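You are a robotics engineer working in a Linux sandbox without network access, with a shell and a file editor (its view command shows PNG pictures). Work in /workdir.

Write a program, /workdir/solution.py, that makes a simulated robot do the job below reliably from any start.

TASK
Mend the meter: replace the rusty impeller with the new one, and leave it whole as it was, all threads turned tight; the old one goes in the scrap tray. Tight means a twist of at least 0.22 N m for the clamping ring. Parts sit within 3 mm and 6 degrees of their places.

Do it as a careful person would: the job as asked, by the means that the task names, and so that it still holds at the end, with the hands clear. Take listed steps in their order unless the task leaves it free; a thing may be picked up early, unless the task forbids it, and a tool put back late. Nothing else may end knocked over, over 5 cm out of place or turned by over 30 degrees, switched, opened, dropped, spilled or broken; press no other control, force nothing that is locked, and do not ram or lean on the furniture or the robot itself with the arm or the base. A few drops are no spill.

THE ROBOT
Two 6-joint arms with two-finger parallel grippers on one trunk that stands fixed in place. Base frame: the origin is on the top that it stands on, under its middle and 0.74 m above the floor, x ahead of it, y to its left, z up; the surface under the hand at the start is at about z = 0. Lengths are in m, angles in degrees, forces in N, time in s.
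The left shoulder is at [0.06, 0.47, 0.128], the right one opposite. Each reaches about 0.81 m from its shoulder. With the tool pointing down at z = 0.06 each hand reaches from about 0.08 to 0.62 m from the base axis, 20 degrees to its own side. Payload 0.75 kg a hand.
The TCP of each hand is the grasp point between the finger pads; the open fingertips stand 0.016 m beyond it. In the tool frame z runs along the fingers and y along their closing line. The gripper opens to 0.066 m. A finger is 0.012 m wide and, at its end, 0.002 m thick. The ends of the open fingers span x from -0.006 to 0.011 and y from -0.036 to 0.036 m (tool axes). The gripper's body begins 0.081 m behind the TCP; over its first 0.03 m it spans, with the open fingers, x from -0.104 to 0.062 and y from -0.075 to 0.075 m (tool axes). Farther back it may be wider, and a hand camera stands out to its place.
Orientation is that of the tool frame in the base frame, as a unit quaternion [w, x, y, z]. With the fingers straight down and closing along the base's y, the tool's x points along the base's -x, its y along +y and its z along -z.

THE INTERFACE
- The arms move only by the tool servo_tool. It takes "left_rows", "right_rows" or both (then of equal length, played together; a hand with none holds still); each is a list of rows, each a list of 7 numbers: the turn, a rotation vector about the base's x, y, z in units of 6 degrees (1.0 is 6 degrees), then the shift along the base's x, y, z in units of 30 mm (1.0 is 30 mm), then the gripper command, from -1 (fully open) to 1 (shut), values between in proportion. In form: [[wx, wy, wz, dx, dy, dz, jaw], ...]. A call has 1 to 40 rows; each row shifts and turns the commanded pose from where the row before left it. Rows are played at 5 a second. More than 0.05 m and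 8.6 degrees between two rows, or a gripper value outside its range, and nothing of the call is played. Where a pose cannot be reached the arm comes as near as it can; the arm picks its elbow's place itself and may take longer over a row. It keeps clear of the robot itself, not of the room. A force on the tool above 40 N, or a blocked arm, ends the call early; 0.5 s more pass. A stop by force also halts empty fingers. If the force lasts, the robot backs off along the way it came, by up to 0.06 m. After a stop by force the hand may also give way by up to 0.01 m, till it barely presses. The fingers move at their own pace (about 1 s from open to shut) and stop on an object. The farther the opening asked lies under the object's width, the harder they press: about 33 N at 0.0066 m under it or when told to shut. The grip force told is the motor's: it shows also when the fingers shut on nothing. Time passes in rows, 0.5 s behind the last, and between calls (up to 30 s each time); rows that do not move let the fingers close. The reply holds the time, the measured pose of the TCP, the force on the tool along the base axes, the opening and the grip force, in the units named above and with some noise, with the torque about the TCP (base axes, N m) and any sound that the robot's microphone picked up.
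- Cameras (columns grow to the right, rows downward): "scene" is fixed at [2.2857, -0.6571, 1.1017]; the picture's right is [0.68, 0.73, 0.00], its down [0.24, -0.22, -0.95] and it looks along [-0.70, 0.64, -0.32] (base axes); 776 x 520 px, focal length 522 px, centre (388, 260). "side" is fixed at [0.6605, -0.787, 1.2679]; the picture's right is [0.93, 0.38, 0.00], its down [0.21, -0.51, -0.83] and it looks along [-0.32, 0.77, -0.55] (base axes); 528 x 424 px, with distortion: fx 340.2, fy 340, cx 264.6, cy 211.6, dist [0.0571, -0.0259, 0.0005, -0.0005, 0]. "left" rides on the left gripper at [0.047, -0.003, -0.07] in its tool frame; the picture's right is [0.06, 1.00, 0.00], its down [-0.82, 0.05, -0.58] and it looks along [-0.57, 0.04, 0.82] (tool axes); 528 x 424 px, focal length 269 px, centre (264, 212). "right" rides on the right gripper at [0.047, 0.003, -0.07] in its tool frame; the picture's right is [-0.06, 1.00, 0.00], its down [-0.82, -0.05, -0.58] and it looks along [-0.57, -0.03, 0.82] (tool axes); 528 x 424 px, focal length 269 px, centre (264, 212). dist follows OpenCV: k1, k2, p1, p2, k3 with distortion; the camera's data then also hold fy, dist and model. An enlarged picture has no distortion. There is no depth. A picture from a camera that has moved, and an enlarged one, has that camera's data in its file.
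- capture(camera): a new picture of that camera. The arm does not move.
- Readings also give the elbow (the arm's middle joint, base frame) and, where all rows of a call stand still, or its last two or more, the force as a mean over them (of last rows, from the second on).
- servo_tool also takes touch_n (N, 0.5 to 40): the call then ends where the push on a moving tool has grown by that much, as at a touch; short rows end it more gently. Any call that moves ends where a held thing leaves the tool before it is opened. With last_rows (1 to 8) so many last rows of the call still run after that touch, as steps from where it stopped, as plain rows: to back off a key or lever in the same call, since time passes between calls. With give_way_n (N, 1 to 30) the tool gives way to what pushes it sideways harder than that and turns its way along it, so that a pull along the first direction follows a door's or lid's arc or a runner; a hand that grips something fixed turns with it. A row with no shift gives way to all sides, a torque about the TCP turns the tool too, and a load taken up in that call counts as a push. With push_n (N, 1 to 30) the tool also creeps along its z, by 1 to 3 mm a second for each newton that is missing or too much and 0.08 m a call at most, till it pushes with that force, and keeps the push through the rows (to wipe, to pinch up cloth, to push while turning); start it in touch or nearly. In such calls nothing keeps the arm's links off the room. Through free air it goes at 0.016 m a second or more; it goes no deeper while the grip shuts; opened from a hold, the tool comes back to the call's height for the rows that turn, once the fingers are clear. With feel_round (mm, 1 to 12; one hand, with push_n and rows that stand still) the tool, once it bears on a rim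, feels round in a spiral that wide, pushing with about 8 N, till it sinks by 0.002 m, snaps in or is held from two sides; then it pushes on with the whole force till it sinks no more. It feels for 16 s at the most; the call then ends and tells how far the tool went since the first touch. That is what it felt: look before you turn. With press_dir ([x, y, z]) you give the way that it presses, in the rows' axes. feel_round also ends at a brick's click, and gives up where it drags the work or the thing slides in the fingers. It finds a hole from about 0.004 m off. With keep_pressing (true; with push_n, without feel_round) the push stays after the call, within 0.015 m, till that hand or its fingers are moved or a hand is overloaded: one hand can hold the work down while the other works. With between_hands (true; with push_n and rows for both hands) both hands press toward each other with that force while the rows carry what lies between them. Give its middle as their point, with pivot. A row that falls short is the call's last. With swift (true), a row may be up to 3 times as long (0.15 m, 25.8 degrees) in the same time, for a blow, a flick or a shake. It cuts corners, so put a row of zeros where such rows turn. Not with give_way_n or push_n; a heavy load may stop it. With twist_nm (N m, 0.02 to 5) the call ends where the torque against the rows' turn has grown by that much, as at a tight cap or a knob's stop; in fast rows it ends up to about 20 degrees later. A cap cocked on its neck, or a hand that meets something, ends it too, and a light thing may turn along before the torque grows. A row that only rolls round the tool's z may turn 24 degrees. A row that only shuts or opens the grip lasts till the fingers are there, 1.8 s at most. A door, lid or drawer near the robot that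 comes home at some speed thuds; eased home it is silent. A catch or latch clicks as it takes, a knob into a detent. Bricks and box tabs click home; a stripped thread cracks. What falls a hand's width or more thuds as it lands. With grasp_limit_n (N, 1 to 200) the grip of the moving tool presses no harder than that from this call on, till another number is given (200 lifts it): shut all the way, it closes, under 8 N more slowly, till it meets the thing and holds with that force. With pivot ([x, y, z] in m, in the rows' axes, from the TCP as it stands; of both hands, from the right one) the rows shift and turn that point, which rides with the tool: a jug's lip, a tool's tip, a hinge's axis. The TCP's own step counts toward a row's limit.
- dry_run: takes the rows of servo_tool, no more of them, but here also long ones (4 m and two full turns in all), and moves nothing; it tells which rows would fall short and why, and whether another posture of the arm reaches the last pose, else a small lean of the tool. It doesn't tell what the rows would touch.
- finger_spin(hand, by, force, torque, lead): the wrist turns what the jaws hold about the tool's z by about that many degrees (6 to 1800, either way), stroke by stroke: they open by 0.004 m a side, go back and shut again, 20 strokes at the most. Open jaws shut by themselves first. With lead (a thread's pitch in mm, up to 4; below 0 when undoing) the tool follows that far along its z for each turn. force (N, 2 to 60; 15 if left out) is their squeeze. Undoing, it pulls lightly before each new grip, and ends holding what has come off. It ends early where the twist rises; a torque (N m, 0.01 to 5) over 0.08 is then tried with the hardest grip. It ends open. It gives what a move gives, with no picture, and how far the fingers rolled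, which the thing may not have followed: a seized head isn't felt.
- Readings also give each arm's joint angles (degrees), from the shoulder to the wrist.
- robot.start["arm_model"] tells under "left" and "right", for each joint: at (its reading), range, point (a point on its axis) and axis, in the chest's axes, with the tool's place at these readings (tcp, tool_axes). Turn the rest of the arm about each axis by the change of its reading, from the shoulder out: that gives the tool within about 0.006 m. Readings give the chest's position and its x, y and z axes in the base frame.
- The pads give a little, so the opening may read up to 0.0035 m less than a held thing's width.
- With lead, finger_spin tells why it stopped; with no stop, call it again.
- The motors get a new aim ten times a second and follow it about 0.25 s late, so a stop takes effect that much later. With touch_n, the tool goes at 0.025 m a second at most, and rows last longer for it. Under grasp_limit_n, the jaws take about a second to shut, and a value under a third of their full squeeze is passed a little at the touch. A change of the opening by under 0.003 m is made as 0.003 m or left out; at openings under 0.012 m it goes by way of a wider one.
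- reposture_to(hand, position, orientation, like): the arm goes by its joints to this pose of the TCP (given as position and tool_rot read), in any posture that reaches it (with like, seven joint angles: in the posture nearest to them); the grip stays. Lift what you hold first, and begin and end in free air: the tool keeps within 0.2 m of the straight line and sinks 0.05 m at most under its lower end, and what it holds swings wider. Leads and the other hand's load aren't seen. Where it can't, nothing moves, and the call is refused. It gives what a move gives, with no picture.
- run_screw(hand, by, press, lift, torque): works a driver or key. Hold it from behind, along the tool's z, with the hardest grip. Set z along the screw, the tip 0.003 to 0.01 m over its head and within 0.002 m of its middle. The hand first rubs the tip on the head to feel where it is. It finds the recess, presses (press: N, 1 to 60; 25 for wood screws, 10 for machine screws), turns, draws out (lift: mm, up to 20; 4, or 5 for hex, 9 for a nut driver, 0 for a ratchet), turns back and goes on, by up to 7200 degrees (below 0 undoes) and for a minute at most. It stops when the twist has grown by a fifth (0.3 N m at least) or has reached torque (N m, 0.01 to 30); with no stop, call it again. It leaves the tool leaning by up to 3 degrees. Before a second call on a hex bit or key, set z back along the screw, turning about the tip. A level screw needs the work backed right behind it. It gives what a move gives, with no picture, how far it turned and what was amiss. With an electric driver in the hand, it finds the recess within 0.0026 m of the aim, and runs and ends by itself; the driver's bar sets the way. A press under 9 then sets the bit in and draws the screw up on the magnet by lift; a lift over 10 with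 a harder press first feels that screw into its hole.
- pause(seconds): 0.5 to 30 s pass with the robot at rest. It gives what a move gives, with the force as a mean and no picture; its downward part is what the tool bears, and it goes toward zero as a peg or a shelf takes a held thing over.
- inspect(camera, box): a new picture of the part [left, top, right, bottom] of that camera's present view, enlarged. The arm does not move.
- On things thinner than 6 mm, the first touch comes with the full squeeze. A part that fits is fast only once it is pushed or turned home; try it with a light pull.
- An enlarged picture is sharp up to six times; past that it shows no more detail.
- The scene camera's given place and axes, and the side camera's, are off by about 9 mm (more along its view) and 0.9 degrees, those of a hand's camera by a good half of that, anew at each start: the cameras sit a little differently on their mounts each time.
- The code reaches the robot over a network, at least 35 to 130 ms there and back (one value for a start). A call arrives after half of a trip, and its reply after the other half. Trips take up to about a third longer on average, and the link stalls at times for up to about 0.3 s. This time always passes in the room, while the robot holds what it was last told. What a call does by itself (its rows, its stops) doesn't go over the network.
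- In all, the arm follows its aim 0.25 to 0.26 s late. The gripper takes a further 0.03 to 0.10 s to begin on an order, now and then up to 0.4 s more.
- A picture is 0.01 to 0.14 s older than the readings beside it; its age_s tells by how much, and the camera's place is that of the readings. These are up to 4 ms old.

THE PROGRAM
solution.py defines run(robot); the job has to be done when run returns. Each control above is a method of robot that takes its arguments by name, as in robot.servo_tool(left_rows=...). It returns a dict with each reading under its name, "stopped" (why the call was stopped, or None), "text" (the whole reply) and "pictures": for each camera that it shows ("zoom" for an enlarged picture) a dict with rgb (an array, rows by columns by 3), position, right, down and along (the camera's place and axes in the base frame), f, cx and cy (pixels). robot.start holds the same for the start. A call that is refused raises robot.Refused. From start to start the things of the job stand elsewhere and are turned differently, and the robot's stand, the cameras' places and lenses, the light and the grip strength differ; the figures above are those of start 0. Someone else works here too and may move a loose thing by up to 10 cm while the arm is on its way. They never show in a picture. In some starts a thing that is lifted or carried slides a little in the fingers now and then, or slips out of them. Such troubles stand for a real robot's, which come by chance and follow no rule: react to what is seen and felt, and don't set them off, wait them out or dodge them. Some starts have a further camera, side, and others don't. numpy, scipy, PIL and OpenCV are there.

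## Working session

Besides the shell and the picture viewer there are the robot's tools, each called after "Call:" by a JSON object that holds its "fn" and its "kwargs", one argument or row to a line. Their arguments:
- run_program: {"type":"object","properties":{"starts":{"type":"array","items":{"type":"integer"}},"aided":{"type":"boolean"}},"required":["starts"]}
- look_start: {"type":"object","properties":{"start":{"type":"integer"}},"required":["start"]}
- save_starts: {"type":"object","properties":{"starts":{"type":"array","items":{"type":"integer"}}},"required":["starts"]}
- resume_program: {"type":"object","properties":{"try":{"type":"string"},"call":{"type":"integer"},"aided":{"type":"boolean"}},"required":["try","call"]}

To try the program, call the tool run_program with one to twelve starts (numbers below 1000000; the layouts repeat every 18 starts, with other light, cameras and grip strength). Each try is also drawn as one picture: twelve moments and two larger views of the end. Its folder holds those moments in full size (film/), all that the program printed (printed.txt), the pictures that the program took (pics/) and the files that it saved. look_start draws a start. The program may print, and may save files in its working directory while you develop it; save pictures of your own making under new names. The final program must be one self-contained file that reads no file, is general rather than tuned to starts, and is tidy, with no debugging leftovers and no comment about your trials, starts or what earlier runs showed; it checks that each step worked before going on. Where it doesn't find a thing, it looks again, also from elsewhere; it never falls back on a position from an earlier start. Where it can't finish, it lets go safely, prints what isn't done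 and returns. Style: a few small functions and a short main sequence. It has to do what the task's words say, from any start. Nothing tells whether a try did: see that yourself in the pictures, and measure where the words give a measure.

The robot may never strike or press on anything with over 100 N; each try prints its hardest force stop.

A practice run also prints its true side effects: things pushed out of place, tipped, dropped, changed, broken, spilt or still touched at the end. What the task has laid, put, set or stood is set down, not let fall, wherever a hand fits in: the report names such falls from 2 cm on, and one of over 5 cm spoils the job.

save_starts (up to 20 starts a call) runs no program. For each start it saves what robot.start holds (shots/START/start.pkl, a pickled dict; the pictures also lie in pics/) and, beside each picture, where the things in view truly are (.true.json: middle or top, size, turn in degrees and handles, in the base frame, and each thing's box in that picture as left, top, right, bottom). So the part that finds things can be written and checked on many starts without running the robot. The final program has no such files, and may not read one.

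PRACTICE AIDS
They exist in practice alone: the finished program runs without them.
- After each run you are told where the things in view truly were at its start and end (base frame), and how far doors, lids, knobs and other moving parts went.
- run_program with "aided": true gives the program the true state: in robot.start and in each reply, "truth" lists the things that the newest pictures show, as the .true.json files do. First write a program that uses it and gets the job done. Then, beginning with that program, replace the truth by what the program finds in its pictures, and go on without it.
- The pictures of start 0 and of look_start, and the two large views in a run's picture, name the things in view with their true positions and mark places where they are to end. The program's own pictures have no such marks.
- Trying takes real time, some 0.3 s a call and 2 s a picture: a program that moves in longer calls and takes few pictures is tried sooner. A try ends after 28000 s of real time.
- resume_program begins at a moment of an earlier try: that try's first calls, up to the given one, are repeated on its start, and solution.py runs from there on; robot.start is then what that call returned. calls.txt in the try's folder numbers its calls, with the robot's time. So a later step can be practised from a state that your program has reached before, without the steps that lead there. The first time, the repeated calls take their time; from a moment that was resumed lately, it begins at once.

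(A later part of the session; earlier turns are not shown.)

```bash
cd /workdir; ls runs | tail -14 | tr '\n' ' '; python3 dev/sm.py 041 2>&1 | cut -c1-170 | grep -v "File\|Traceback"
```

```text
039_start141 039_start142 041_start131 041_start136 041_start137 041_start143 041_start144 041_start145 041_start146 041_start147 041_start148 041_start149 041_start150 041_start155 == 041_start131  cpu 101 rss 355
   twist (0.21, 0.77) maxFz 8.6 unlocated 0
== 041_start136  cpu 90 rss 324
   refit register |  388 635.2 FIT register pic 388 [0.53 0.57 0.53 0.56] step [ -0.1 0.2 -2.2 1.3 -3.4 149. ] err [2.6 1.4 0. ] tilt 2.2/2 yaw 88/88.0
   twist (0.18, 0.68) maxFz 10.9 unlocated 0
== 041_start137  cpu 100 rss 332
   twist (0.1, 0.68) maxFz 13.3 unlocated 0
== 041_start143  cpu 87 rss 347
   twist (0.16, 0.63) maxFz 11.5 unlocated 0
== 041_start144  cpu 90 rss 379
   lay_aside ring |  149 242.8 FIT ring pic 149 [0.34 0.53 0.39 0.54] step [ 1.6 1.4 -3.6 -4.6 5.1 0. ] err [ 0.5 1.1 -0.5] tilt 6.9/7 yaw 42/30.0
   lay_aside ring |  151 246.8 FIT ring pic 151 [0.38 0.55 0.39 0.55] step [ 0.1 0.1 -0.2 -4.7 5.3 -0. ] err [ 0.2 1.8 -0.1] tilt 0.4/0 yaw 42/29.0
   refit ring |  301 443.4 NOFIT ring pic 301 [0.01 0.03] step ([ 375.7 -186.5 19. ] y-145 t0.0) TRUE [0.407, -0.252, 0.008] tilt 0
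   refit ring |  301 443.4 XX Mishap the ring is not where it was
   twist (0.09, 0.72) maxFz 9.4 unlocated 0
== 041_start145  cpu 89 rss 313
   lay_aside ring |  149 243.7 FIT ring pic 149 [0.48 0.54 0.49 0.53] step [ 0.5 1.8 -1.4 -3.3 0.8 -0. ] err [ 0.8 -2.7 -1.5] tilt 4.0/4 yaw 77/64.0
   lay_aside ring |  151 247.6 FIT ring pic 151 [0.47 0.52 0.46 0.52] step [-0. -0.2 0.5 -3.7 0.9 -0. ] err [ 0.1 -3.5 0. ] tilt 0.2/0 yaw 77/64.0
   refit register |  401 631.3 FIT register pic 401 [0.29 0.29 0.59 0.6 ] step [ -1. -2. -14.5 -0.1 0.4 28.5] err [-1.4 -3.5 0.4] tilt 0.8/1 yaw 89/88.0
   twist (0.13, 0.58) maxFz 10.2 unlocated 0
== 041_start146  cpu 96 rss 347
   slide refit new  250
   slide refit new  256
   twist (0.13, 0.58) maxFz 11.6 unlocated 0
== 041_start147  cpu 99 rss 329
   slide refit new  263
   slide refit ring  330
   slide refit ring  333
   twist (0.16, 0.92) maxFz 13.4 unlocated 0
== 041_start148  cpu 87 rss 343
   twist (0.12, 0.56) maxFz 13.5 unlocated 0
== 041_start149  cpu 97 rss 344
   twist (0.14, 0.57) maxFz 10.9 unlocated 0
== 041_start150  cpu 89 rss 335
   twist (0.21, 0.64) maxFz 10.6 unlocated 0
== 041_start155  cpu 100 rss 360
   twist (0.15, 0.58) maxFz 13.5 unlocated 0
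```

```bash
cd /workdir && ls runs | tail -3 && wc -l src/*.py && cat src/10_geometry.py src/20_view.py src/25_fingers.py
```

```text
041_start149
041_start150
041_start155
   97 src/10_geometry.py
   57 src/20_view.py
   54 src/25_fingers.py
  158 src/30_bench.py
  150 src/35_parts.py
  244 src/40_arm.py
  260 src/50_survey.py
  217 src/60_handling.py
  137 src/70_main.py
 1374 total
"""Mend the water meter: swap its rusty impeller for the new one.

The hand cameras are calibrated on the fingers and located on the grain of the
bench, which tells where each hand truly is. The meter is taken apart onto free
bench, the impellers are swapped, and the parts go back in reverse order.
Lengths are in metres and angles in radians unless a name says otherwise.
"""
import copy
from collections import namedtuple

import cv2
import numpy as np
from scipy.optimize import least_squares
from scipy.spatial.transform import Rotation

MM = 0.001
DEG = np.pi / 180
UP = np.array([0.0, 0.0, 1.0])


class Trouble(Exception):
    """A step that did not work out."""


class Mishap(Trouble):
    """A grip or a move that went wrong and is worth another try."""


# ------------------------------------------------------------------ geometry

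def turn(vector):
    return Rotation.from_rotvec(vector).as_matrix()


def turn_vector(matrix):
    return Rotation.from_matrix(matrix).as_rotvec()


def wrap(angle):
    return (angle + np.pi) % (2 * np.pi) - np.pi


def norm(vector):
    return np.linalg.norm(vector, axis=-1)


class Pose(namedtuple("Pose", "p R")):
    """A place and the axes there; `a @ b` is b, given in a, seen from outside."""

    def __matmul__(self, other):
        return Pose(self.p + self.R @ other.p, self.R @ other.R)

    def inverse(self):
        return Pose(-self.R.T @ self.p, self.R.T)

    def place(self, points):
        return self.p + np.asarray(points) @ self.R.T

    def nudged(self, step):
        return Pose(self.p + step[:3], turn(step[3:]) @ self.R)

    def step_to(self, other):
        return np.r_[other.p - self.p, turn_vector(other.R @ self.R.T)]

    def raised(self, height):
        return Pose(self.p + height * UP, self.R)

    @property
    def yaw(self):
        return np.arctan2(-self.R[0, 1], self.R[1, 1])

    @property
    def tilt(self):
        return np.arcsin(norm(self.R[:2, 2]))


def upright(xy, z=0.0, yaw=0.0):
    return Pose(np.array([xy[0], xy[1], z]), turn(yaw * UP))


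def pointing_down(xy, z, yaw):
    return upright(xy, z, yaw) @ Pose(np.zeros(3), np.diag([-1.0, 1.0, -1.0]))


def heading(yaw):
    return np.array([np.cos(yaw), np.sin(yaw), 0.0])


def apart(one, other):
    """The level distance between two places, or arrays of them."""
    return norm(np.asarray(one)[..., :2] - np.asarray(other)[..., :2])


def circle(radius, z, count=48):
    angles = np.arange(count) * 2 * np.pi / count
    return np.c_[radius * np.cos(angles), radius * np.sin(angles), np.full(count, z)]


# ------------------------------------------------------------------ pictures

class View:
    """A picture and the pose of the camera that took it."""

    def __init__(self, picture, pose=None):
        self.rgb = picture["rgb"]
        self.f = picture["f"]
        self.centre = np.array([picture["cx"], picture["cy"]]) - 0.5
        axes = np.array([picture["right"], picture["down"], picture["along"]]).T
        self.told = Pose(np.array(picture["position"]), Rotation.from_matrix(axes).as_matrix())
        self.pose = pose or self.told
        self.clear = np.ones(self.rgb.shape[:2], np.uint8)

    def pixels(self, points, pose=None):
        pose = pose or self.pose
        local = (points - pose.p) @ pose.R
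        return local[..., :2] / np.maximum(local[..., 2:], 1e-4) * self.f + self.centre

    def on_plane(self, pixels, z, pose=None):
        pose = pose or self.pose
        pixels = np.atleast_2d(pixels)
        rays = np.c_[(pixels - self.centre) / self.f, np.ones(len(pixels))] @ pose.R.T
        return pose.p + rays * ((z - pose.p[2]) / rays[:, 2:])

    def sample(self, image, points):
        """The image at a grid of 3-D points; zero outside the picture."""
        pixels = np.clip(self.pixels(points), -99, 9999).astype(np.float32)
        return cv2.remap(image, pixels[..., 0], pixels[..., 1], cv2.INTER_LINEAR)

    def edges(self, image, pixels, normals, reach, signed=False):
        """The strongest edge within reach along each normal: its offset and strength."""
        offsets = np.arange(-reach, reach + 0.01, 0.25)
        spots = pixels[:, None] + offsets[:, None] * normals[:, None]
        spots = spots.astype(np.float32)
        slope = np.gradient(cv2.remap(image, spots[..., 0], spots[..., 1], cv2.INTER_CUBIC), 0.25, axis=1)
        slope = slope if signed else norm(slope)
        best = slope.argmax(axis=1)
        inside = (best > 0) & (best < len(offsets) - 1)
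        return offsets[best], slope.max(axis=1) * inside


def grid(centre, half, step, z=0.0):
    """Points of a level square; rows run along y and columns along x."""
    ticks = np.arange(-half, half + step / 2, step)
    x, y = np.meshgrid(centre[0] + ticks, centre[1] + ticks)
    return np.stack([x, y, np.full_like(x, z)], axis=-1)


def blur(image, sigma):
    return cv2.GaussianBlur(image.astype(np.float32), (0, 0), sigma)


def disc(radius):
    return cv2.getStructuringElement(cv2.MORPH_ELLIPSE, (2 * radius + 1,) * 2)


# ------------------------------------------------ the fingers in their camera

FULL_OPENING = 0.066
FINGER_OUTLINE = np.array([[13.2, 12.2, -10.0], [8.35, 0.03, 15.6], [-1.5, -0.27, 15.0], [-23.5, 5.8, -45.0]]) * MM


def finger_points(points, side, opening):
    return (points + [0, opening / 2, 0]) * [1, side, 1]


def calibrate_mount(views, mount):
    """The camera's pose in the tool frame, from the outline of the open fingers."""
    view = views[0]
    image = blur(np.percentile([each.rgb.mean(axis=2) for each in views], 80, axis=0), 0.7)
    lines = [(side, finger_points(FINGER_OUTLINE[i:i + 2], side, FULL_OPENING)) for side in (-1, 1) for i in range(3)]

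    def across(side, ends):
        along = (ends[1] - ends[0]) / norm(ends[1] - ends[0])
        return side * np.array([-along[1], along[0]])

    def misfit(step, found):
        errors = [step / np.repeat([20 * MM, 2 * DEG], 3)]
        for (side, line), spots in zip(lines, found):
            ends = view.pixels(line, mount.nudged(step))
            errors.append((spots - ends[0]) @ across(side, ends))
        return np.concatenate(errors)

    step = np.zeros(6)
    for reach in (45, 35, 25, 15, 8, 4, 3):
        found = []
        for side, line in lines:
            ends = view.pixels(line, mount.nudged(step))
            spots = np.linspace(*ends, 24)[4:-4]
            spots = spots[(abs(spots - view.centre) < view.centre - 12).all(axis=1)]
            normals = np.tile(across(side, ends), (len(spots), 1))
            offsets, strength = view.edges(image, spots, normals, reach, signed=True)
            found.append((spots + offsets[:, None] * normals)[strength > 5])
        fit = least_squares(misfit, step, args=(found,), loss="cauchy", f_scale=reach / 6, x_scale=0.01)
        step = fit.x
    if len(fit.fun) < 50 or np.median(abs(fit.fun)) > 0.5:
        raise Trouble("a hand camera does not show its fingers clearly")
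    return mount.nudged(step)


def finger_shadow(view, mount, opening):
    """A mask of where the fingers and their carriages stand in the picture."""
    mask = np.zeros(view.rgb.shape[:2], np.uint8)
    carriage = np.array([[-40, 10, -62], [18, 120, -55], [26, 120, -36], [24, 16, -36]]) * MM
    for side in (-1, 1):
        outline = view.pixels(finger_points(np.vstack([FINGER_OUTLINE, carriage]), side, opening), mount)
        cv2.fillPoly(mask, [outline.round().astype(np.int32)], 1)
    return cv2.dilate(mask, disc(3))
```

```bash
cd /workdir && cat src/30_bench.py src/35_parts.py
```

```text
# ----------------------------------------------------- the bench and its grain

WOOD_TINT = np.array([0.18, -0.33])
BOLTS = np.array([[x, y, 13.7] for x in (-97.5, 97.5) for y in (-37.85, 37.85)]) * MM


def tint_of(rgb):
    """Log brightness, and the log ratios of red and of blue to green."""
    logs = np.log(blur(rgb, 0.8) + 4)
    return logs[..., 1], logs[..., [0, 2]] - logs[..., 1:2]


def wood_tint(views):
    """The commonest tint of what lies bright and close under a camera."""
    tints = []
    for view in views:
        light, tint = (part[:130:4, ::4] for part in tint_of(view.rgb))
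        tints.append(tint[light > np.median(light) - 0.1])
    tints = np.vstack(tints)
    counts, red, blue = np.histogram2d(*tints.T, bins=80, range=[[-0.8, 1.2], [-1.3, 0.7]])
    i, j = np.unravel_index(blur(counts, 1).argmax(), counts.shape)
    return tints[norm(tints - [red[i:i + 2].mean(), blue[j:j + 2].mean()]) < 0.08].mean(axis=0)


def balance(view, wood):
    """Give the view brightness and tint relative to the wood, and a mask of the wood."""
    light, tint = tint_of(view.rgb)
    alike = (norm(tint - wood) < 0.1) & (light > np.log(60))
    level = np.median(light[alike]) if alike.sum() > 2000 else np.log(165)
    view.light, view.tint = light - level, tint - wood + WOOD_TINT
    glare = (view.rgb[..., 0] > 248) & (view.tint[..., 1] < -0.13) & (view.tint[..., 1] > -0.45)
    view.wood = (((norm(tint - wood) < 0.14) | glare) & (view.light > -0.6)).astype(np.uint8)


def grain_features(view):
    """Spots in the grain, as pixels and descriptors, found in a view from straight above."""
    height = view.pose.p[2]
    middle = view.on_plane(view.centre - [0, 20], 0.0)[0]
    points = grid(middle, 1.15 * height, height / 280)
    wood = cv2.erode(cv2.morphologyEx(view.wood & view.clear, cv2.MORPH_OPEN, disc(4)), disc(3))
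    mask = view.sample(wood.astype(np.float32), points).round()
    grey = np.log(view.sample(view.rgb.mean(axis=2, dtype=np.float32), points) + 4)
    detail = (grey - blur(grey * mask, 8) / (blur(mask, 8) + 1e-3)) * mask
    image = np.clip(128 + 1300 * detail, 0, 255).astype(np.uint8)
    finder = cv2.SIFT_create(1500, 3, 0.02, 10, 1.6, True)
    spots, descriptors = finder.detectAndCompute(image, cv2.erode(mask.astype(np.uint8), disc(4)))
    if len(spots) < 12:
        return None
    places = points[0, 0] + np.c_[[spot.pt for spot in spots], np.zeros(len(spots))] * height / 280
    return view.pixels(places), descriptors


def match_grain(one, other, slack):
    """Pixels of the same spots in two views, or None."""
    (pixels, descriptors), (other_pixels, other_descriptors) = one.grain, other.grain
    pairs = cv2.BFMatcher().knnMatch(descriptors, other_descriptors, k=2)
    pairs = np.array([(a.queryIdx, a.trainIdx) for a, b in pairs if a.distance < 0.8 * b.distance], int)
    if len(pairs) < 12:
        return None
    here, there = pixels[pairs[:, 0]], other_pixels[pairs[:, 1]]
    close = norm(one.on_plane(here, 0.0) - other.on_plane(there, 0.0)) < slack
    here, there = here[close], there[close]
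    if len(here) < 12:
        return None
    agree = cv2.findHomography(here, there, cv2.RANSAC, 1.2)[1]
    if agree is None or agree.sum() < 12:
        return None
    chosen = np.flatnonzero(agree)
    chosen = chosen[::1 + len(chosen) // 100]
    return here[chosen], there[chosen]


def find_bolts(view, meter, slack):
    """The bolts of the meter's base plate that show clearly, and their pixels."""
    found = []
    for bolt in BOLTS:
        place = meter.place(bolt)
        points = grid(place, slack + 8 * MM, 0.25 * MM, place[2])
        seen = view.sample(view.clear.astype(np.float32), points) > 0.99
        grey = view.sample(view.rgb.mean(axis=2, dtype=np.float32), points)
        relief = cv2.morphologyEx(grey, cv2.MORPH_TOPHAT, np.ones((45, 45)))
        inner = np.where(norm(points - place) < slack, blur(relief, 8), 0)
        row, column = np.unravel_index(inner.argmax(), inner.shape)
        away = norm(points - points[row, column])
        head, around = away < 2.5 * MM, (away > 5.5 * MM) & (away < 7.5 * MM)
        bright, dark = np.median(grey[head]), np.median(grey[around])
        if not seen[away < 7.5 * MM].all() or bright < 1.5 * dark + 10:
            continue
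        blob = grey > (bright + dark) / 2
        if blob[around].mean() < 0.03 and 30 < blob[away < 5.5 * MM].sum() / 16 < 75:
            found.append((bolt, view.pixels(points[blob & (away < 5.5 * MM)].mean(axis=0))))
    return found


def adjust(free, factors, rounds=8):
    """Move the poses of the free things till the factors, (things, misfit), agree."""
    slots = {id(thing): slice(6 * i, 6 * i + 6) for i, thing in enumerate(free)}
    for step in range(rounds):
        normal, slope = np.zeros((6 * len(free),) * 2), np.zeros(6 * len(free))
        for things, misfit, robust in factors:
            poses = [thing.pose for thing in things]
            error = misfit(*poses)
            weights = 1 / (1 + (error / max(0.5, 8 / 2 ** step)) ** 2) / 0.3 ** 2 if robust else 1
            moving = [(i, slots[id(thing)]) for i, thing in enumerate(things) if id(thing) in slots]
            rates = [np.array([misfit(*poses[:i], poses[i].nudged(nudge), *poses[i + 1:]) - error
                               for nudge in 1e-6 * np.eye(6)]) / 1e-6 for i, _ in moving]
            for (_, rows), rate in zip(moving, rates):
                slope[rows] += (rate * weights) @ error
                for (_, columns), other in zip(moving, rates):
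                    normal[rows, columns] += (rate * weights) @ other.T
        change = np.linalg.solve(normal, -slope)
        for thing in free:
            thing.pose = thing.pose.nudged(change[slots[id(thing)]])
    return np.linalg.inv(normal)


def near(thing, sigmas):
    """A factor that holds a thing near its present pose."""
    start = thing.pose
    return [thing], lambda pose: start.step_to(pose) / sigmas, False


def grain_factor(one, other, here, there):
    return [one, other], lambda a, b: (other.pixels(one.on_plane(here, 0.0, a), b) - there).ravel(), True


def bolt_factor(view, meter, bolt, pixel):
    return [view, meter], lambda camera, pose: view.pixels(pose.place(bolt), camera) - pixel, True


class Bench:
    """The located views of the bench, and the pose of the meter on it."""

    def __init__(self):
        self.views = []
        self.pose = None

    def link(self, view, slack, count=5):
        """Keep a view; return grain factors between it and the earlier views most like it."""
        def unlike(other):
            spots = [each.on_plane(each.centre - [0, 110], 0.0)[0] for each in (view, other)]
            return apart(*spots) + 0.7 * abs(view.pose.p[2] - other.pose.p[2])

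        factors = []
        view.grain = grain_features(view)
        for other in sorted(self.views, key=unlike)[:3 * count] if view.grain else []:
            match = match_grain(view, other, slack)
            if match:
                factors.append(grain_factor(view, other, *match))
            if len(factors) == count:
                break
        if view.grain and (factors or not self.views):
            self.views.append(view)
        return factors

    def bolt_factors(self, view, slack):
        return [bolt_factor(view, self, *found) for found in find_bolts(view, self.pose, slack)] if self.pose else []


# ------------------------------------------------------------------ the parts

COLOURS = {
    "blue": lambda light, red, blue: (red < -0.12) & (blue > 0.22),
    "red": lambda light, red, blue: (red > 0.5) & (blue > -0.4) & (red + blue > 0.45),
    "white": lambda light, red, blue: (abs(red) < 0.1) & (abs(blue) < 0.15) & (light > -0.45),
    "slate": lambda light, red, blue: (abs(red) < 0.12) & (blue > -0.08) & (blue < 0.25) & (light < -0.15),
    "brass": lambda light, red, blue: blue < -0.17 - 2.3 * abs(red),
    "rust": lambda light, red, blue: (red > 0.33) & (red < 0.8) & (blue > -0.2 - 1.1 * red) & (light < -0.25),
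}


def coloured(view, colour):
    return COLOURS[colour](view.light, view.tint[..., 0], view.tint[..., 1]).astype(np.float32)


def rim(radius, z, count=40, flutes=0.0):
    """Short strokes, as pairs of points, round a circle that may have 30 flutes of some depth."""
    angles = np.arange(count)[:, None] * 2 * np.pi / count + [0, 0.01]
    radii = radius + flutes * np.cos(30 * angles)
    return np.dstack([radii * np.cos(angles), radii * np.sin(angles), np.full_like(radii, z)])


def vanes():
    """Short strokes along the upper, outer and lower edges of an impeller's seven vanes."""
    one = [[[r, side, 15.5], [r + 1, side, 15.5]] for r in (7, 10, 13, 16) for side in (-0.8, 0.8)]
    one += [[[17.8, -0.5, 15.5], [17.8, 0.5, 15.5]]] * 2
    one += [[[18.2, 0, z], [18.2, 0, z + 1]] for z in (2, 5, 8, 11)]
    one += [[[r, 0, -0.5], [r + 1, 0, -0.5]] for r in (10, 12, 14, 16)]
    return np.vstack([np.array(one) @ turn(k * 2 * np.pi / 7 * UP).T for k in range(7)])


class Part:
    """A round part. Its own origin is the point on its axis where the TCP grips it.

    Sizes are given in mm over the part's foot: `drums` (radius, bottom, top) fill
    it out, `edges` show in pictures, and the circle `face` has its colour. In the
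    meter its foot goes in at the height `entry` and comes to rest at `seat`.
    """

    def __init__(self, name, colour, drums, edges, face, grip, entry, seat, opening):
        self.name, self.colour = name, colour
        self.drums = (np.array(drums) - [0, grip, grip]) * MM
        self.edges = (np.vstack(edges) - grip * UP) * MM
        self.face = (circle(*face, 24) - grip * UP) * MM
        self.width = 2 * self.drums[-1, 0]
        self.grip, self.opening = grip * MM, opening * MM
        self.entry, self.seat = (entry + grip) * MM, (seat + grip) * MM
        self.vaned = "impeller" in name
        self.period = 2 * np.pi / 7 if self.vaned else 2 * np.pi / 30 * (name == "ring")
        self.pose, self.dial, self.misses, self.turns = None, None, [], 3 * (name == "ring")

    def shows(self, points, eye):
        """Which of the part's own points its drums leave in sight of an eye."""
        seen = np.ones(len(points), bool)
        for radius, bottom, top in self.drums:
            for z in np.linspace(bottom, top, 6):
                share = (z - points[:, 2:]) / (eye[2] - points[:, 2:])
                seen &= (share[:, 0] < 0.004) | (norm((points + share * (eye - points))[:, :2]) > radius - 0.1 * MM)
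        return seen


def make_parts():
    def impeller(name, colour):
        edges = [rim(5.5, 50, 28), rim(5.7, 44.5, 24), rim(5.9, 42.5, 24), rim(3.9, 16, 12), vanes()]
        return Part(name, colour, [(3.8, 17, 42), (5.5, 42, 50)], edges, (3, 50), 52, 66, 28, 32)

    hood_edges = [rim(27.4, 54), rim(20.6, 54), rim(32.1, 29), rim(32.3, 0)]
    register_edges = [rim(22.5, 26), rim(23.75, 24.5), rim(23.8, 0, 60)]
    ring_edges = [rim(28.2, 15.8, 120, 0.35), rim(16, 16, 120, 0.2), rim(28.7, 1, 60)]
    plate_edges = [rim(10, 27.7), rim(11.4, 25.8), rim(11.5, 8.7), rim(21.8, 9, 60), rim(21.8, 2)]
    return [Part("hood", "blue", [(32.1, 0, 28), (27.4, 28, 54)], hood_edges, (24, 54), 50, 100, 50, 66),
            Part("register", "white", [(23.6, 0, 24)], register_edges, (20.5, 26), 21, 84, 74, 66),
            Part("ring", "brass", [(28.5, 0, 15)], ring_edges, (19.5, 16), 19, 84, 58, 66),
            Part("plate", "slate", [(21.8, 2, 8.5), (11, 8.5, 25.5)], plate_edges, (7, 28), 30, 78, 56, 44),
            impeller("rusty impeller", "rust"), impeller("new impeller", "white")]


def slopes(view, sigma):
    """The products of the picture's slopes across and down, summed over its colours."""
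    logs = np.log(blur(view.rgb, sigma) + 12) * sigma
    down, across = np.gradient(logs, axis=(0, 1))
    return np.dstack([(across * across).sum(axis=2), (across * down).sum(axis=2), (down * down).sum(axis=2)])


def likeness(view, part, guess, steps, images):
    """How well the picture shows the part at each of many steps from a pose: edges, colour."""
    spins = Rotation.from_rotvec(steps[:, 3:] * [1, 1, 0]) * Rotation.from_rotvec(steps[:, 3:] * UP)
    axes = guess.R @ spins.as_matrix()

    def placed(points):
        return guess.place(steps[:, :3])[:, None] + points @ axes.transpose(0, 2, 1)

    edges = part.edges[part.shows(part.edges[:, 0], guess.inverse().place(view.pose.p))]
    starts = placed(edges[:, 0])
    along = view.pixels(placed(edges[:, 1])) - view.pixels(starts)
    x, y = np.moveaxis(along / (norm(along)[..., None] + 1e-9), -1, 0)
    xx, xy, yy = np.moveaxis(view.sample(images[0], starts), -1, 0)
    across = np.sqrt(abs(y * y * xx - 2 * x * y * xy + x * x * yy))
    lengthwise = np.sqrt(abs(x * x * xx + 2 * x * y * xy + y * y * yy))
    strength = (across - lengthwise) / (across + lengthwise + 0.05)
    scores = []
    for values, points in (strength, starts), (view.sample(images[1], placed(part.face)), placed(part.face)):
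        clear = view.sample(view.clear, points)
        scores.append((values * clear).sum(axis=1) / np.maximum(clear.sum(axis=1), 0.3 * clear.shape[1]))
    return np.array(scores)


def best_fit(view, part, guess, shift, lean):
    """How much the picture looks like the part at its best pose near a guess, and that pose."""
    spread = np.r_[shift * MM, np.array(lean) * DEG, part.period / 2]
    random = np.random.default_rng(0)
    colour = blur(coloured(view, part.colour), 1.5)
    steps, kept = random.uniform(-1, 1, (3000, 6)) * spread, np.zeros((1, 6))
    for sigma, shrink in (2.5, 0.2), (2.0, 0.12), (1.5, 0.07), (1.0, 0.04), (1.0, 0.02), (1.0, 0.01):
        steps = np.vstack([kept, steps])
        edges, face = likeness(view, part, guess, steps, (slopes(view, sigma), colour))
        order = np.argsort(0.01 * norm(steps[:, :5] / (spread[:5] + 1e-9)) ** 2 - edges - 0.3 * face)
        kept = steps[order[:int(4 + 200 * shrink)]]
        steps = kept[random.integers(len(kept), size=1200)] + random.normal(size=(1200, 6)) * spread * shrink
    return edges[order[0]] * min(0.6 + face[order[0]], 1), guess @ Pose(kept[0, :3], turn(kept[0, 3:] * [1, 1, 0]))


def fit_part(view, part, guess, shift, lean=(0, 0)):
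    """The part's pose near a guess, or None if the picture does not show it there.

    It is sought within `shift` (mm) along the guess's axes and `lean` (degrees)
    about them; a long shift or a lean counts only where it fits clearly better.
    """
    score, pose = 0, None
    for share in 0.2, 1:
        for leaning in sorted({(0, 0), lean}):
            found = best_fit(view, part, guess, share * np.array(shift), leaning)
            score, pose = found if found[0] > score + 0.025 else (score, pose)
    if score < 0.28:
        return None
    return pose if part.dial is None else pose @ upright([0, 0], yaw=dial_turn(read_dial(view, pose), part.dial))


def read_dial(view, pose):
    """The print on the register's dial, ring by ring, as Fourier terms."""
    rings = np.array([circle(radius * MM, 3 * MM, 720) for radius in range(4, 18)])
    return np.fft.rfft(view.sample(view.light, pose.place(rings)))[:, 1:]


def dial_turn(dial, first):
    agreement = np.fft.irfft(np.r_[0, (dial * first.conj()).sum(axis=0)])
    return wrap(agreement.argmax() * 2 * np.pi / len(agreement))
```

```bash
cd /workdir && cat src/40_arm.py src/50_survey.py
```

```text
# ------------------------------------------------------------------- the arms

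JOINTS = [0, 1, 3, 4, 5, 6]
SAG = 0.01
HAND_LENGTH = 0.2
REACH = 0.594
LEAST_BEND = 30 * DEG
WRIST_RANGE = 150 * DEG
ERROR_SPREAD = np.r_[np.full(6, 3 * DEG), np.repeat([1.5 * MM, 0.4 * DEG, 4 * MM, 0.6 * DEG], 3)]
ERROR_NOISE = np.repeat([0.5 * MM, 0.12 * DEG], 3)


class Chain:
    """The kinematics of one arm."""

    def __init__(self, model, chest):
        self.at = np.radians(model["at"])[JOINTS]
        self.points = np.array(model["point"])[JOINTS] + chest
        self.axes = np.array(model["axis"])[JOINTS]
        self.axes /= norm(self.axes)[:, None]
        tool_axes = Rotation.from_matrix(np.transpose(model["tool_axes"])).as_matrix()
        self.tool = Pose(model["tcp"] + chest, tool_axes)
        self.shoulder = self.points[1]

    def forward(self, joints):
        """The tool's pose and its Jacobian."""
        link, axes, points = upright([0, 0]), [], []
        for axis, point, spin in zip(self.axes, self.points, turn(self.axes * (joints - self.at)[:, None])):
            axes.append(link.R @ axis)
            points.append(link.place(point))
            link = link @ Pose(point - spin @ point, spin)
        tool = link @ self.tool
        return tool, np.vstack([np.cross(axes, tool.p - np.array(points)).T, np.transpose(axes)])

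    def inverse(self, pose, joints):
        """The joint angles for a pose, or for the nearest one that leaves the elbow bent."""
        stretch = pose.place(-HAND_LENGTH * UP) - self.shoulder
        pose = Pose(pose.p - stretch * max(0, 1 - REACH / norm(stretch)), pose.R)
        joints = np.r_[joints[:2], max(joints[2], LEAST_BEND), joints[3:]]
        for _ in range(30):
            tool, jacobian = self.forward(joints)
            change = np.linalg.solve(jacobian, tool.step_to(pose))
            joints = joints + change / max(1, abs(change).max() / 0.5)
            if abs(change).max() < 1e-4:
                return joints
        raise Trouble("a place lies out of the arm's reach")

    def bearing(self, xy):
        return np.arctan2(xy[1] - self.shoulder[1], xy[0] - self.shoulder[0])

    def overreach(self, point):
        """How far a place lies beyond where the tool can point down; below zero within."""
        return apart(point, self.shoulder) - np.sqrt(REACH ** 2 - (point[2] + HAND_LENGTH - self.shoulder[2]) ** 2)


class Arm:
    """One arm with its gripper and camera. Its poses are true ones, not readings."""

    def __init__(self, robot, name, bench):
        self.robot, self.name, self.bench = robot, name, bench
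        self.chain = Chain(robot.start["arm_model"][name], np.array(robot.start["chest position"]))
        self.side = np.sign(self.chain.shoulder[1])
        self.lag = np.zeros(6)
        self.views, self.model, self.residue = [], np.zeros(len(ERROR_SPREAD)), np.zeros(6)
        self.jaw, self.part, self.hold, self.sounds = -1.0, None, None, []
        self.read(robot.start)
        self.command = pointing_down(self.told.p, self.told.p[2] + SAG, self.told.yaw)
        self.mount = self.told_mount = self.told.inverse() @ View(robot.start["pictures"][name]).told
        self.wood = WOOD_TINT

    def call(self, control, **arguments):
        try:
            return control(**arguments)
        except self.robot.Refused as refusal:
            raise Mishap(f"the robot refused a call: {refusal}") from None

    def read(self, reply):
        w, x, y, z = reply[self.name + "_tool_rot"]
        self.told = Pose(np.array(reply[self.name + "_position"]), Rotation.from_quat([x, y, z, w]).as_matrix())
        self.joints = self.chain.inverse(self.told, np.radians(reply[self.name + "_joint angles"])[JOINTS])
        self.opening = reply[self.name + "_grip_width"]
        self.force = np.array(reply[self.name + "_force"])
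        self.twist = reply[self.name + "_moment"][2]
        self.stopped = reply.get("stopped")
        self.sounds.append(reply.get("heard") or "")

    def error_terms(self, joints):
        """How offsets of the joints, of the tool and of the arm's foot displace the tool."""
        tool, jacobian = self.chain.forward(joints)
        foot = np.eye(6)
        foot[:3, 3:] = np.cross(np.eye(3), tool.p - self.chain.shoulder).T
        return np.hstack([jacobian, np.kron(np.eye(2), tool.R), foot]) * ERROR_SPREAD

    def learn(self, views):
        """Refit the model of the readings' error, with more views that have been located."""
        self.views += views
        terms = np.vstack([view.terms / ERROR_NOISE[:, None] for view in self.views])
        errors = np.array([view.tool.step_to(view.pose @ self.mount.inverse()) for view in self.views])
        self.model = np.linalg.solve(terms.T @ terms + np.eye(len(self.model)), terms.T @ (errors / ERROR_NOISE).ravel())
        self.residue = errors[-1] - self.views[-1].terms @ self.model

    def error(self, joints):
        away = joints - self.views[-1].joints if self.views else 0
        closeness = np.exp(-norm(away / np.array([0.4, 0.4, 0.6, 0.4, 0.8, 2.0])) ** 2)
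        return self.error_terms(joints) @ self.model + closeness * self.residue

    @property
    def pose(self):
        return self.told.nudged(self.error(self.joints))

    def picture(self):
        """A picture from the hand, posed by the error model."""
        view = View(self.call(self.robot.capture, camera=self.name)["pictures"][self.name])
        view.joints, view.terms = self.joints, self.error_terms(self.joints)
        view.tool = view.told @ self.told_mount.inverse()
        self.develop(view)
        return view

    def develop(self, view):
        view.pose = view.tool.nudged(self.error(view.joints)) @ self.mount
        view.clear = 1 - finger_shadow(view, self.mount, self.opening)
        balance(view, self.wood)

    def look(self):
        """A picture from the hand, located on the bench; it tells the arm where it is."""
        view = self.picture()
        factors = self.bench.link(view, 0.03) + self.bench.bolt_factors(view, 6 * MM)
        if factors:
            adjust([view], factors + [near(view, np.repeat([4 * MM, 1.5 * DEG], 3))])
            self.learn([view])
        whole = copy.copy(view)
        view.rgb = view.light = view.tint = view.wood = view.clear = None
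        return whole

    def joints_for(self, pose, joints):
        for _ in range(2):
            told = pose.nudged(-self.error(joints))
            back = max(self.chain.overreach(told.p), 0) * heading(self.chain.bearing(told.p))
            joints = self.chain.inverse(Pose(told.p - back, told.R), joints)
        return joints

    def wrist(self, pose):
        """How far the wrist is rolled from its middle at a pose."""
        return wrap(pose.yaw - self.chain.bearing(pose.p))

    def path(self, target, speed):
        """Joint angles, one set a row, along a straight way that the wrist can roll."""
        start = self.pose
        rolls = [self.wrist(pose) + self.chain.bearing(pose.p) for pose in (start, target)]
        roll = (rolls[1] - rolls[0]) * UP
        lean = turn_vector(turn(-roll) @ target.R @ start.R.T)
        lean = lean * (norm(lean) > 0.4 * DEG)
        count = int(np.ceil(max(norm(target.p - start.p) / (0.2 * speed), (norm(roll) + norm(lean)) / (7 * DEG), 1)))
        path = [self.joints]
        for share in np.arange(1, count + 1) / count:
            pose = Pose(start.p + share * (target.p - start.p), turn(share * roll) @ turn(share * lean) @ start.R)
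            path.append(self.joints_for(pose, path[-1]))
        return path

    def play(self, aims, **options):
        """Send joint aims as rows; the first is the aim that the arm already has."""
        sag = self.chain.inverse(Pose(self.chain.forward(aims[0])[0].p + SAG * UP, self.command.R), aims[0]) - aims[0]
        poses = [self.chain.forward(aims[0] + sag)[0]]
        for before, after in zip(aims, aims[1:]):
            step = self.chain.forward(before)[0].step_to(self.chain.forward(after)[0])
            count = 1 + int(max(norm(step[:3]) / 0.045, norm(step[3:]) / (8.2 * DEG)))
            poses += [self.chain.forward(aim + sag)[0] for aim in np.linspace(before, after, count + 1)[1:]]
        for first in range(0, len(poses) - 1, 40):
            batch = poses[first:first + 41]
            rows = [self.row(before, after) for before, after in zip(batch, batch[1:])]
            self.read(self.call(self.robot.servo_tool, **{self.name + "_rows": rows}, **options))
            self.command = self.told if self.stopped else batch[-1]
            self.lag = self.lag * (not self.stopped)
            if self.stopped and "torque grew" in self.stopped:
                return
            if self.stopped:
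                raise Mishap(self.stopped.split(";")[0])

    def row(self, before, after):
        step = before.step_to(after)
        return [*(step[3:] / (6 * DEG)).tolist(), *(step[:3] / 0.03).tolist(), self.jaw]

    def fits_at(self, pose):
        """Whether the hand can stand at a pose without meeting the robot itself."""
        told = self.chain.forward(self.joints_for(pose, self.path(pose, 1.0)[-1]))[0]
        reply = self.call(self.robot.dry_run, **{self.name + "_rows": [self.row(self.command, told)]})
        return "no clear posture" not in reply["text"]

    def lead(self, change):
        """How far the aims must lead the joints, against their friction, after a change of these."""
        friction = np.array([0.25, 1.48 * apart(self.told.p, self.chain.shoulder), 0.43, 0, 0, 0]) * DEG
        self.lag = np.clip(self.lag + 10 * change, -friction, friction)
        return self.lag

    def glide(self, target, speed=0.15):
        """One straight move."""
        path = self.path(target, speed)
        aims = [path[0] + self.lag]
        self.play(aims + [after + self.lead(after - before) for before, after in zip(path, path[1:])])

    def descend(self, target, stride=0.015):
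        """Come down on a pose in ever shorter steps, each correcting the last, unless something is in the way."""
        for _ in range(16):
            height = self.pose.p[2] - target.p[2]
            if height < 2 * MM:
                return
            step = min(height / 2, stride) if height > 7 * MM else height
            self.glide(target.raised(height - step), 2.6 * step)
            if self.pose.p[2] - target.p[2] > height - step + 2 * MM and self.force[2] > 6.5:
                return

    def rise(self, z):
        """Go straight up to a height, slowly at first, and stand the tool upright there."""
        start = self.pose
        if z - start.p[2] > 0.03:
            self.glide(start.raised(0.02), 0.04)
        if z - start.p[2] > 4 * MM:
            self.glide(pointing_down(start.p, z, start.yaw), 0.12)

    def push(self, force, rows=5):
        """Creep down, or ease up, till the tool bears with a force."""
        self.lead(np.linalg.solve(self.chain.forward(self.joints)[1], np.r_[-0.005 * UP, 0, 0, 0]))
        self.play([self.joints] * (rows + 1), push_n=force, press_dir=[0, 0, -1])

    def roll(self, angle, step=8 * DEG, **options):
        """Turn the wrist alone; above zero is anticlockwise from above."""
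        count = int(np.ceil(abs(angle) / step))
        sense = np.sign(self.chain.forward(self.joints)[1][5, 5])
        self.play(np.linspace(self.joints, self.joints + sense * angle * np.eye(6)[5], count + 1), **options)

    def set_opening(self, opening):
        jaw = float(1 - 2 * min(opening / FULL_OPENING, 1))
        if jaw != self.jaw:
            self.jaw = jaw
            self.play([self.joints] * 3)

    @property
    def load(self):
        """The pose of the part in the hand."""
        return self.pose @ self.hold

    def holds(self, part):
        return self.jaw == 1 and abs(self.opening - part.width) < 4 * MM


# ------------------------------------------------------- what is where on the bench

CELL = 3 * MM
CELLS = grid((0.15, 0.0), 0.51, CELL)
HIGH = 0.32
TRUNK_RADIUS = 0.06
METER_SIZE = np.array([0.215, 0.096])
TRAY_SIZE = np.array([0.13, 0.11])
GRIPPER_OUTLINE = np.array([[x, y, 0] for x in (-0.104, -0.05, 0, 0.065) for y in (-0.075, 0, 0.075)])


def chart(views, mask_of, z):
    """Each cell of the bench, raised to z: 1 where the views show a mask, -1 where not, 0 if unseen."""
    votes = weights = 0
    for view in views:
        weight = view.sample(view.clear.astype(np.float32), CELLS + z * UP) / norm(CELLS - view.pose.p) ** 4
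        votes = votes + weight * (2 * view.sample(mask_of(view).astype(np.float32), CELLS + z * UP) - 1)
        weights = weights + weight
    return (votes / (weights + 0.5)).astype(np.float32)


def contrast(votes, inside, around):
    """How much more the votes say yes inside a shape than around it, from -1 to 1."""
    return cv2.filter2D(votes, -1, inside / inside.sum() - around / around.sum()) / 2


def in_box(points, pose, size):
    return (abs(pose.inverse().place(points)[..., :2]) < size / 2).all(axis=-1)


def find_box(votes, size, weight=1.0):
    """The pose of the box of a given size that the votes show best, or None."""
    patch, best = grid((0, 0), 45 * CELL, CELL), (0.35, None)
    for yaw in np.arange(0, np.pi, 3 * DEG):
        inside, wider = (in_box(patch, upright([0, 0], yaw=yaw), size + margin) for margin in (0, 0.03))
        scores = weight * contrast(votes, inside, wider & ~inside)
        if scores.max() > best[0]:
            best = scores.max(), upright(CELLS.reshape(-1, 3)[scores.argmax()], yaw=yaw)
    return best[1]


def find_meter(views):
    blue = blur(chart(views, lambda view: coloured(view, "blue"), 0.08) > 0, 8)
    return find_box(-chart(views, lambda view: view.wood, 0.012), METER_SIZE, np.minimum(blue / 0.2, 1))


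def find_tray(views):
    return find_box(chart(views, lambda view: coloured(view, "red"), 0.015), TRAY_SIZE)


def distance_from(mask):
    return cv2.distanceTransform((~mask).astype(np.uint8), cv2.DIST_L2, 5) * CELL


def at_cells(values, points):
    column, row = np.moveaxis(np.clip((points - CELLS[0, 0])[..., :2] / CELL, 0, len(CELLS) - 1).round().astype(int), -1, 0)
    return values[row, column]


class Shop:
    """The arms, the parts, and what is known of the bench."""

    def __init__(self, robot):
        self.bench = Bench()
        self.arms = [Arm(robot, name, self.bench) for name in ("left", "right")]
        self.parts = make_parts()
        self.tray = None
        self.room = norm(CELLS) - TRUNK_RADIUS
        self.blocked = []
        self.working = None

    def seat(self, part):
        return self.bench.pose.raised(part.seat)

    def in_meter(self, part):
        return apart(part.pose.p, self.bench.pose.p) < 0.01

    def map_room(self, views):
        """Note how far each cell is from the bench's edges and from whatever else may be tall."""
        wood = np.any([chart([view], lambda each: cv2.erode(each.wood, disc(1)), 0.0) > 0.5 for view in views], axis=0)
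        low = in_box(CELLS, self.bench.pose, METER_SIZE + 0.06) | in_box(CELLS, self.tray, TRAY_SIZE + 0.05)
        self.room = distance_from(cv2.morphologyEx((~wood & ~low).astype(np.uint8), cv2.MORPH_OPEN, disc(8)) > 0)

    def sightings(self, views, part, count=3):
        """The likeliest places of a part that stands on the bench: its colour, with wood all round."""
        radius, z = (17 * MM, 14 * MM) if part.vaned else (part.drums[0, 0], part.drums[0, 2] + part.grip)
        away = norm(grid((0, 0), 18 * CELL, CELL))
        inside, around = away < radius, (away > radius + 10 * MM) & (away < radius + 25 * MM)
        known = in_box(CELLS, self.bench.pose, METER_SIZE + 0.01) | in_box(CELLS, self.tray, TRAY_SIZE + 0.01)
        known |= norm(CELLS) < TRUNK_RADIUS
        for other in self.parts:
            if other is not part and other.pose:
                known |= apart(CELLS, other.pose.p) < other.width / 2 + 0.01
        stuff = (1 - chart(views, lambda view: view.wood, z)) / 2 * ~known
        colour = (1 + chart(views, lambda view: coloured(view, part.colour), z)) / 2 * stuff
        filled = cv2.filter2D(colour, -1, inside / inside.sum())
        scores = np.minimum(filled, 0.45 + 0.1 * filled) - cv2.filter2D(2 * colour + stuff / 2, -1, around / around.sum())
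        if part.pose:
            scores /= 1 + (apart(CELLS, part.pose.p) / 0.25) ** 4
        places = []
        while len(places) < count and scores.max() > 0.1:
            places.append(upright(CELLS.reshape(-1, 3)[scores.argmax()], part.grip, part.pose.yaw if part.pose else 0))
            scores[apart(CELLS, places[-1].p) < 0.04] = 0
        return places

    def choose_sighting(self, part, views):
        """Note where a part seems to stand, looking from elsewhere till it shows in someone's reach."""
        for seen in self.outlooks(views):
            for place in self.sightings(seen, part):
                if self.arm_for(place.raised(0.06)) and all(apart(place.p, miss) > 0.015 for miss in part.misses):
                    part.pose = place
                    return
        raise Trouble(f"the {part.name} is nowhere to be seen")

    def free_spot(self, part, arms):
        """A place on bare bench, near the meter and in easy reach of the given arms."""
        meter = self.bench.pose
        others = [other.pose.p for other in self.parts if other is not part and other.pose] + self.blocked
        way = np.min([at_cells(self.room, CELLS + share * (meter.p - CELLS)) for share in np.linspace(0, 0.8, 9)], axis=0)
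        spare = [self.room - 0.11, way - 0.08, apart(CELLS, meter.p) - 0.12,
                 distance_from(in_box(CELLS, meter, METER_SIZE)) - 0.055,
                 distance_from(in_box(CELLS, self.tray, TRAY_SIZE)) - 0.055]
        spare += [apart(CELLS, place) - 0.085 for place in others]
        for arm in arms:
            spare += [0.55 - apart(CELLS, arm.chain.shoulder), apart(CELLS, arm.chain.shoulder) - 0.23]
        spare = np.min(spare, axis=0)
        best = (np.minimum(spare, 0.03) - 0.05 * apart(CELLS, meter.p)).argmax()
        if spare.flat[best] < -0.02:
            raise Trouble(f"there is no free place for the {part.name}")
        return upright(CELLS.reshape(-1, 3)[best], part.grip, part.pose.yaw)

    def grip_for(self, arm, *places):
        """A pose of the hand on a part that keeps the gripper off tall things at all the part's places."""
        def cost(hand):
            room, roll = at_cells(self.room, hand.place(GRIPPER_OUTLINE)), abs(arm.wrist(hand))
            return np.maximum(0.03 - room, 0).sum() + 0.01 * roll + (roll > WRIST_RANGE)

        def fits(hand):
            inward = hand.p * [1, 1, 0] / norm(hand.p[:2])
            return norm(hand.p[:2]) > 0.2 or arm.fits_at(Pose(hand.p - 0.01 * (inward + UP), hand.R))

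        grips = [pointing_down((0, 0), 0, yaw) for yaw in np.arange(0, 360, 15) * DEG]
        for grip in sorted(grips, key=lambda grip: sum(cost(place @ grip) for place in places)):
            if all(fits(place @ grip) for place in places):
                return grip
        raise Trouble("the hand does not fit in beside the robot's trunk")

    def arm_for(self, *poses):
        """The arm that reaches all the poses best, or None."""
        arm = min(self.arms, key=lambda arm: max(arm.chain.overreach(pose.p) for pose in poses))
        return arm if max(arm.chain.overreach(pose.p) for pose in poses) < -0.012 else None

    def roomy(self, point):
        """The nearest place where a hand can roll freely."""
        if at_cells(self.room, point) > 0.115:
            return point
        return CELLS.reshape(-1, 3)[np.where(self.room > 0.125, apart(CELLS, point), 9).argmin()]

    def travel(self, arm, target, height):
        """Take a hand to a pose by way of a height that clears the things on the bench."""
        def far(one, other):
            return apart(one.p, other.p) > 0.015 or abs(arm.wrist(one) - arm.wrist(other)) > 10 * DEG

        if far(arm.pose, target):
            arm.rise(height)
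            start, z = arm.pose, max(height, arm.pose.p[2])
            for place, yaw in (self.roomy(start.p), start.yaw), (self.roomy(target.p), target.yaw), (target.p, target.yaw):
                if far(arm.pose, pointing_down(place, z, yaw)):
                    arm.glide(pointing_down(place, z, yaw))
        arm.glide(target, 0.12)

    def make_way(self, working=None):
        """Park every arm but the working one high up on its own side."""
        self.working = working
        for arm in self.arms:
            place = (0.3, 0.45 * arm.side)
            if arm is not working and apart(arm.pose.p, place) > 0.03:
                self.travel(arm, pointing_down(place, HIGH, arm.chain.bearing(place)), HIGH)

    def sweep(self, arm, place, z):
        """Six pictures all round from one place."""
        way = 1 if arm.wrist(arm.pose) < 0 else -1
        self.travel(arm, pointing_down(place, z, arm.chain.bearing(place) - way * WRIST_RANGE), z)
        views = [arm.picture()]
        for _ in range(5):
            arm.roll(way * 60 * DEG)
            views.append(arm.picture())
        return views

    def outlooks(self, views):
        """The given views of the bench, and then ever more of them from other places."""
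        yield views
        for x, y in (0.34, 0.16), (0.34, -0.16), (0.16, 0.26), (0.16, -0.26):
            arm = self.arms[y < 0]
            self.make_way(arm)
            views = views + self.sweep(arm, (x, y), HIGH)
            yield views


def calibrate(shop):
    """Look round with both hands and fit their cameras; return the views and their factors."""
    for arm in shop.arms:
        arm.rise(HIGH)
        arm.glide(pointing_down((0.22, 0.22 * arm.side), HIGH, arm.pose.yaw))
    sweeps = [shop.sweep(arm, arm.pose.p, HIGH) for arm in shop.arms]
    factors = []
    for arm, views in zip(shop.arms, sweeps):
        arm.wood, arm.mount = wood_tint(views), calibrate_mount(views, arm.mount)
        for view in views:
            arm.develop(view)
            factors += shop.bench.link(view, 0.1) + [near(view, np.repeat([6 * MM, 6 * DEG], 3))]
    adjust(sweeps[0] + sweeps[1], factors)
    for arm, views in zip(shop.arms, sweeps):
        arm.learn(views)
    return sweeps[0] + sweeps[1], factors


def measure_meter(shop, views, factors):
    """Fix the meter's pose, and the scale of the map, on the bolts of its base plate."""
    bench = shop.bench
    arm = shop.arm_for(bench.pose.raised(0.13))
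    if arm is None:
        raise Trouble("the meter is out of reach")
    shop.make_way(arm)
    close, bolts = [], []
    for z, across in (0.22, 90), (0.22, -90), (0.17, 90), (0.17, -90), (0.2, 0), (0.2, 180):
        pose = pointing_down(bench.pose.p, z, bench.pose.yaw + across * DEG)
        roll = np.clip(arm.wrist(pose), -WRIST_RANGE, WRIST_RANGE)
        shop.travel(arm, pointing_down(pose.p, z, arm.chain.bearing(pose.p) + roll), z)
        close.append(arm.picture())
        links = bench.link(close[-1], 0.04) + [near(close[-1], np.repeat([6 * MM, 3 * DEG], 3))]
        adjust(close[-1:], links)
        arm.learn(close[-1:])
        factors, bolts = factors + links, bolts + bench.bolt_factors(close[-1], 14 * MM)
        if len(bolts) >= 6:
            break
    else:
        raise Trouble("the bolts of the meter's base plate do not show")
    adjust(views + close + [bench], factors + bolts + [near(bench, [0.05, 0.05, 1e-5, 1e-5, 1e-5, 0.3])])
    for arm in shop.arms:
        arm.learn([])


def survey(shop):
    """Find the meter, the scrap tray and the new impeller."""
    views, factors = calibrate(shop)
    for seen in shop.outlooks(views):
        meter, shop.tray = find_meter(seen), find_tray(seen)
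        if meter and shop.tray:
            break
    else:
        raise Trouble("the meter or the scrap tray is nowhere to be seen")
    shop.bench.pose = meter
    shop.map_room(seen)
    measure_meter(shop, views, factors)
    for part in shop.parts[:-1]:
        part.pose = shop.seat(part)
    shop.choose_sighting(shop.parts[-1], seen)
```

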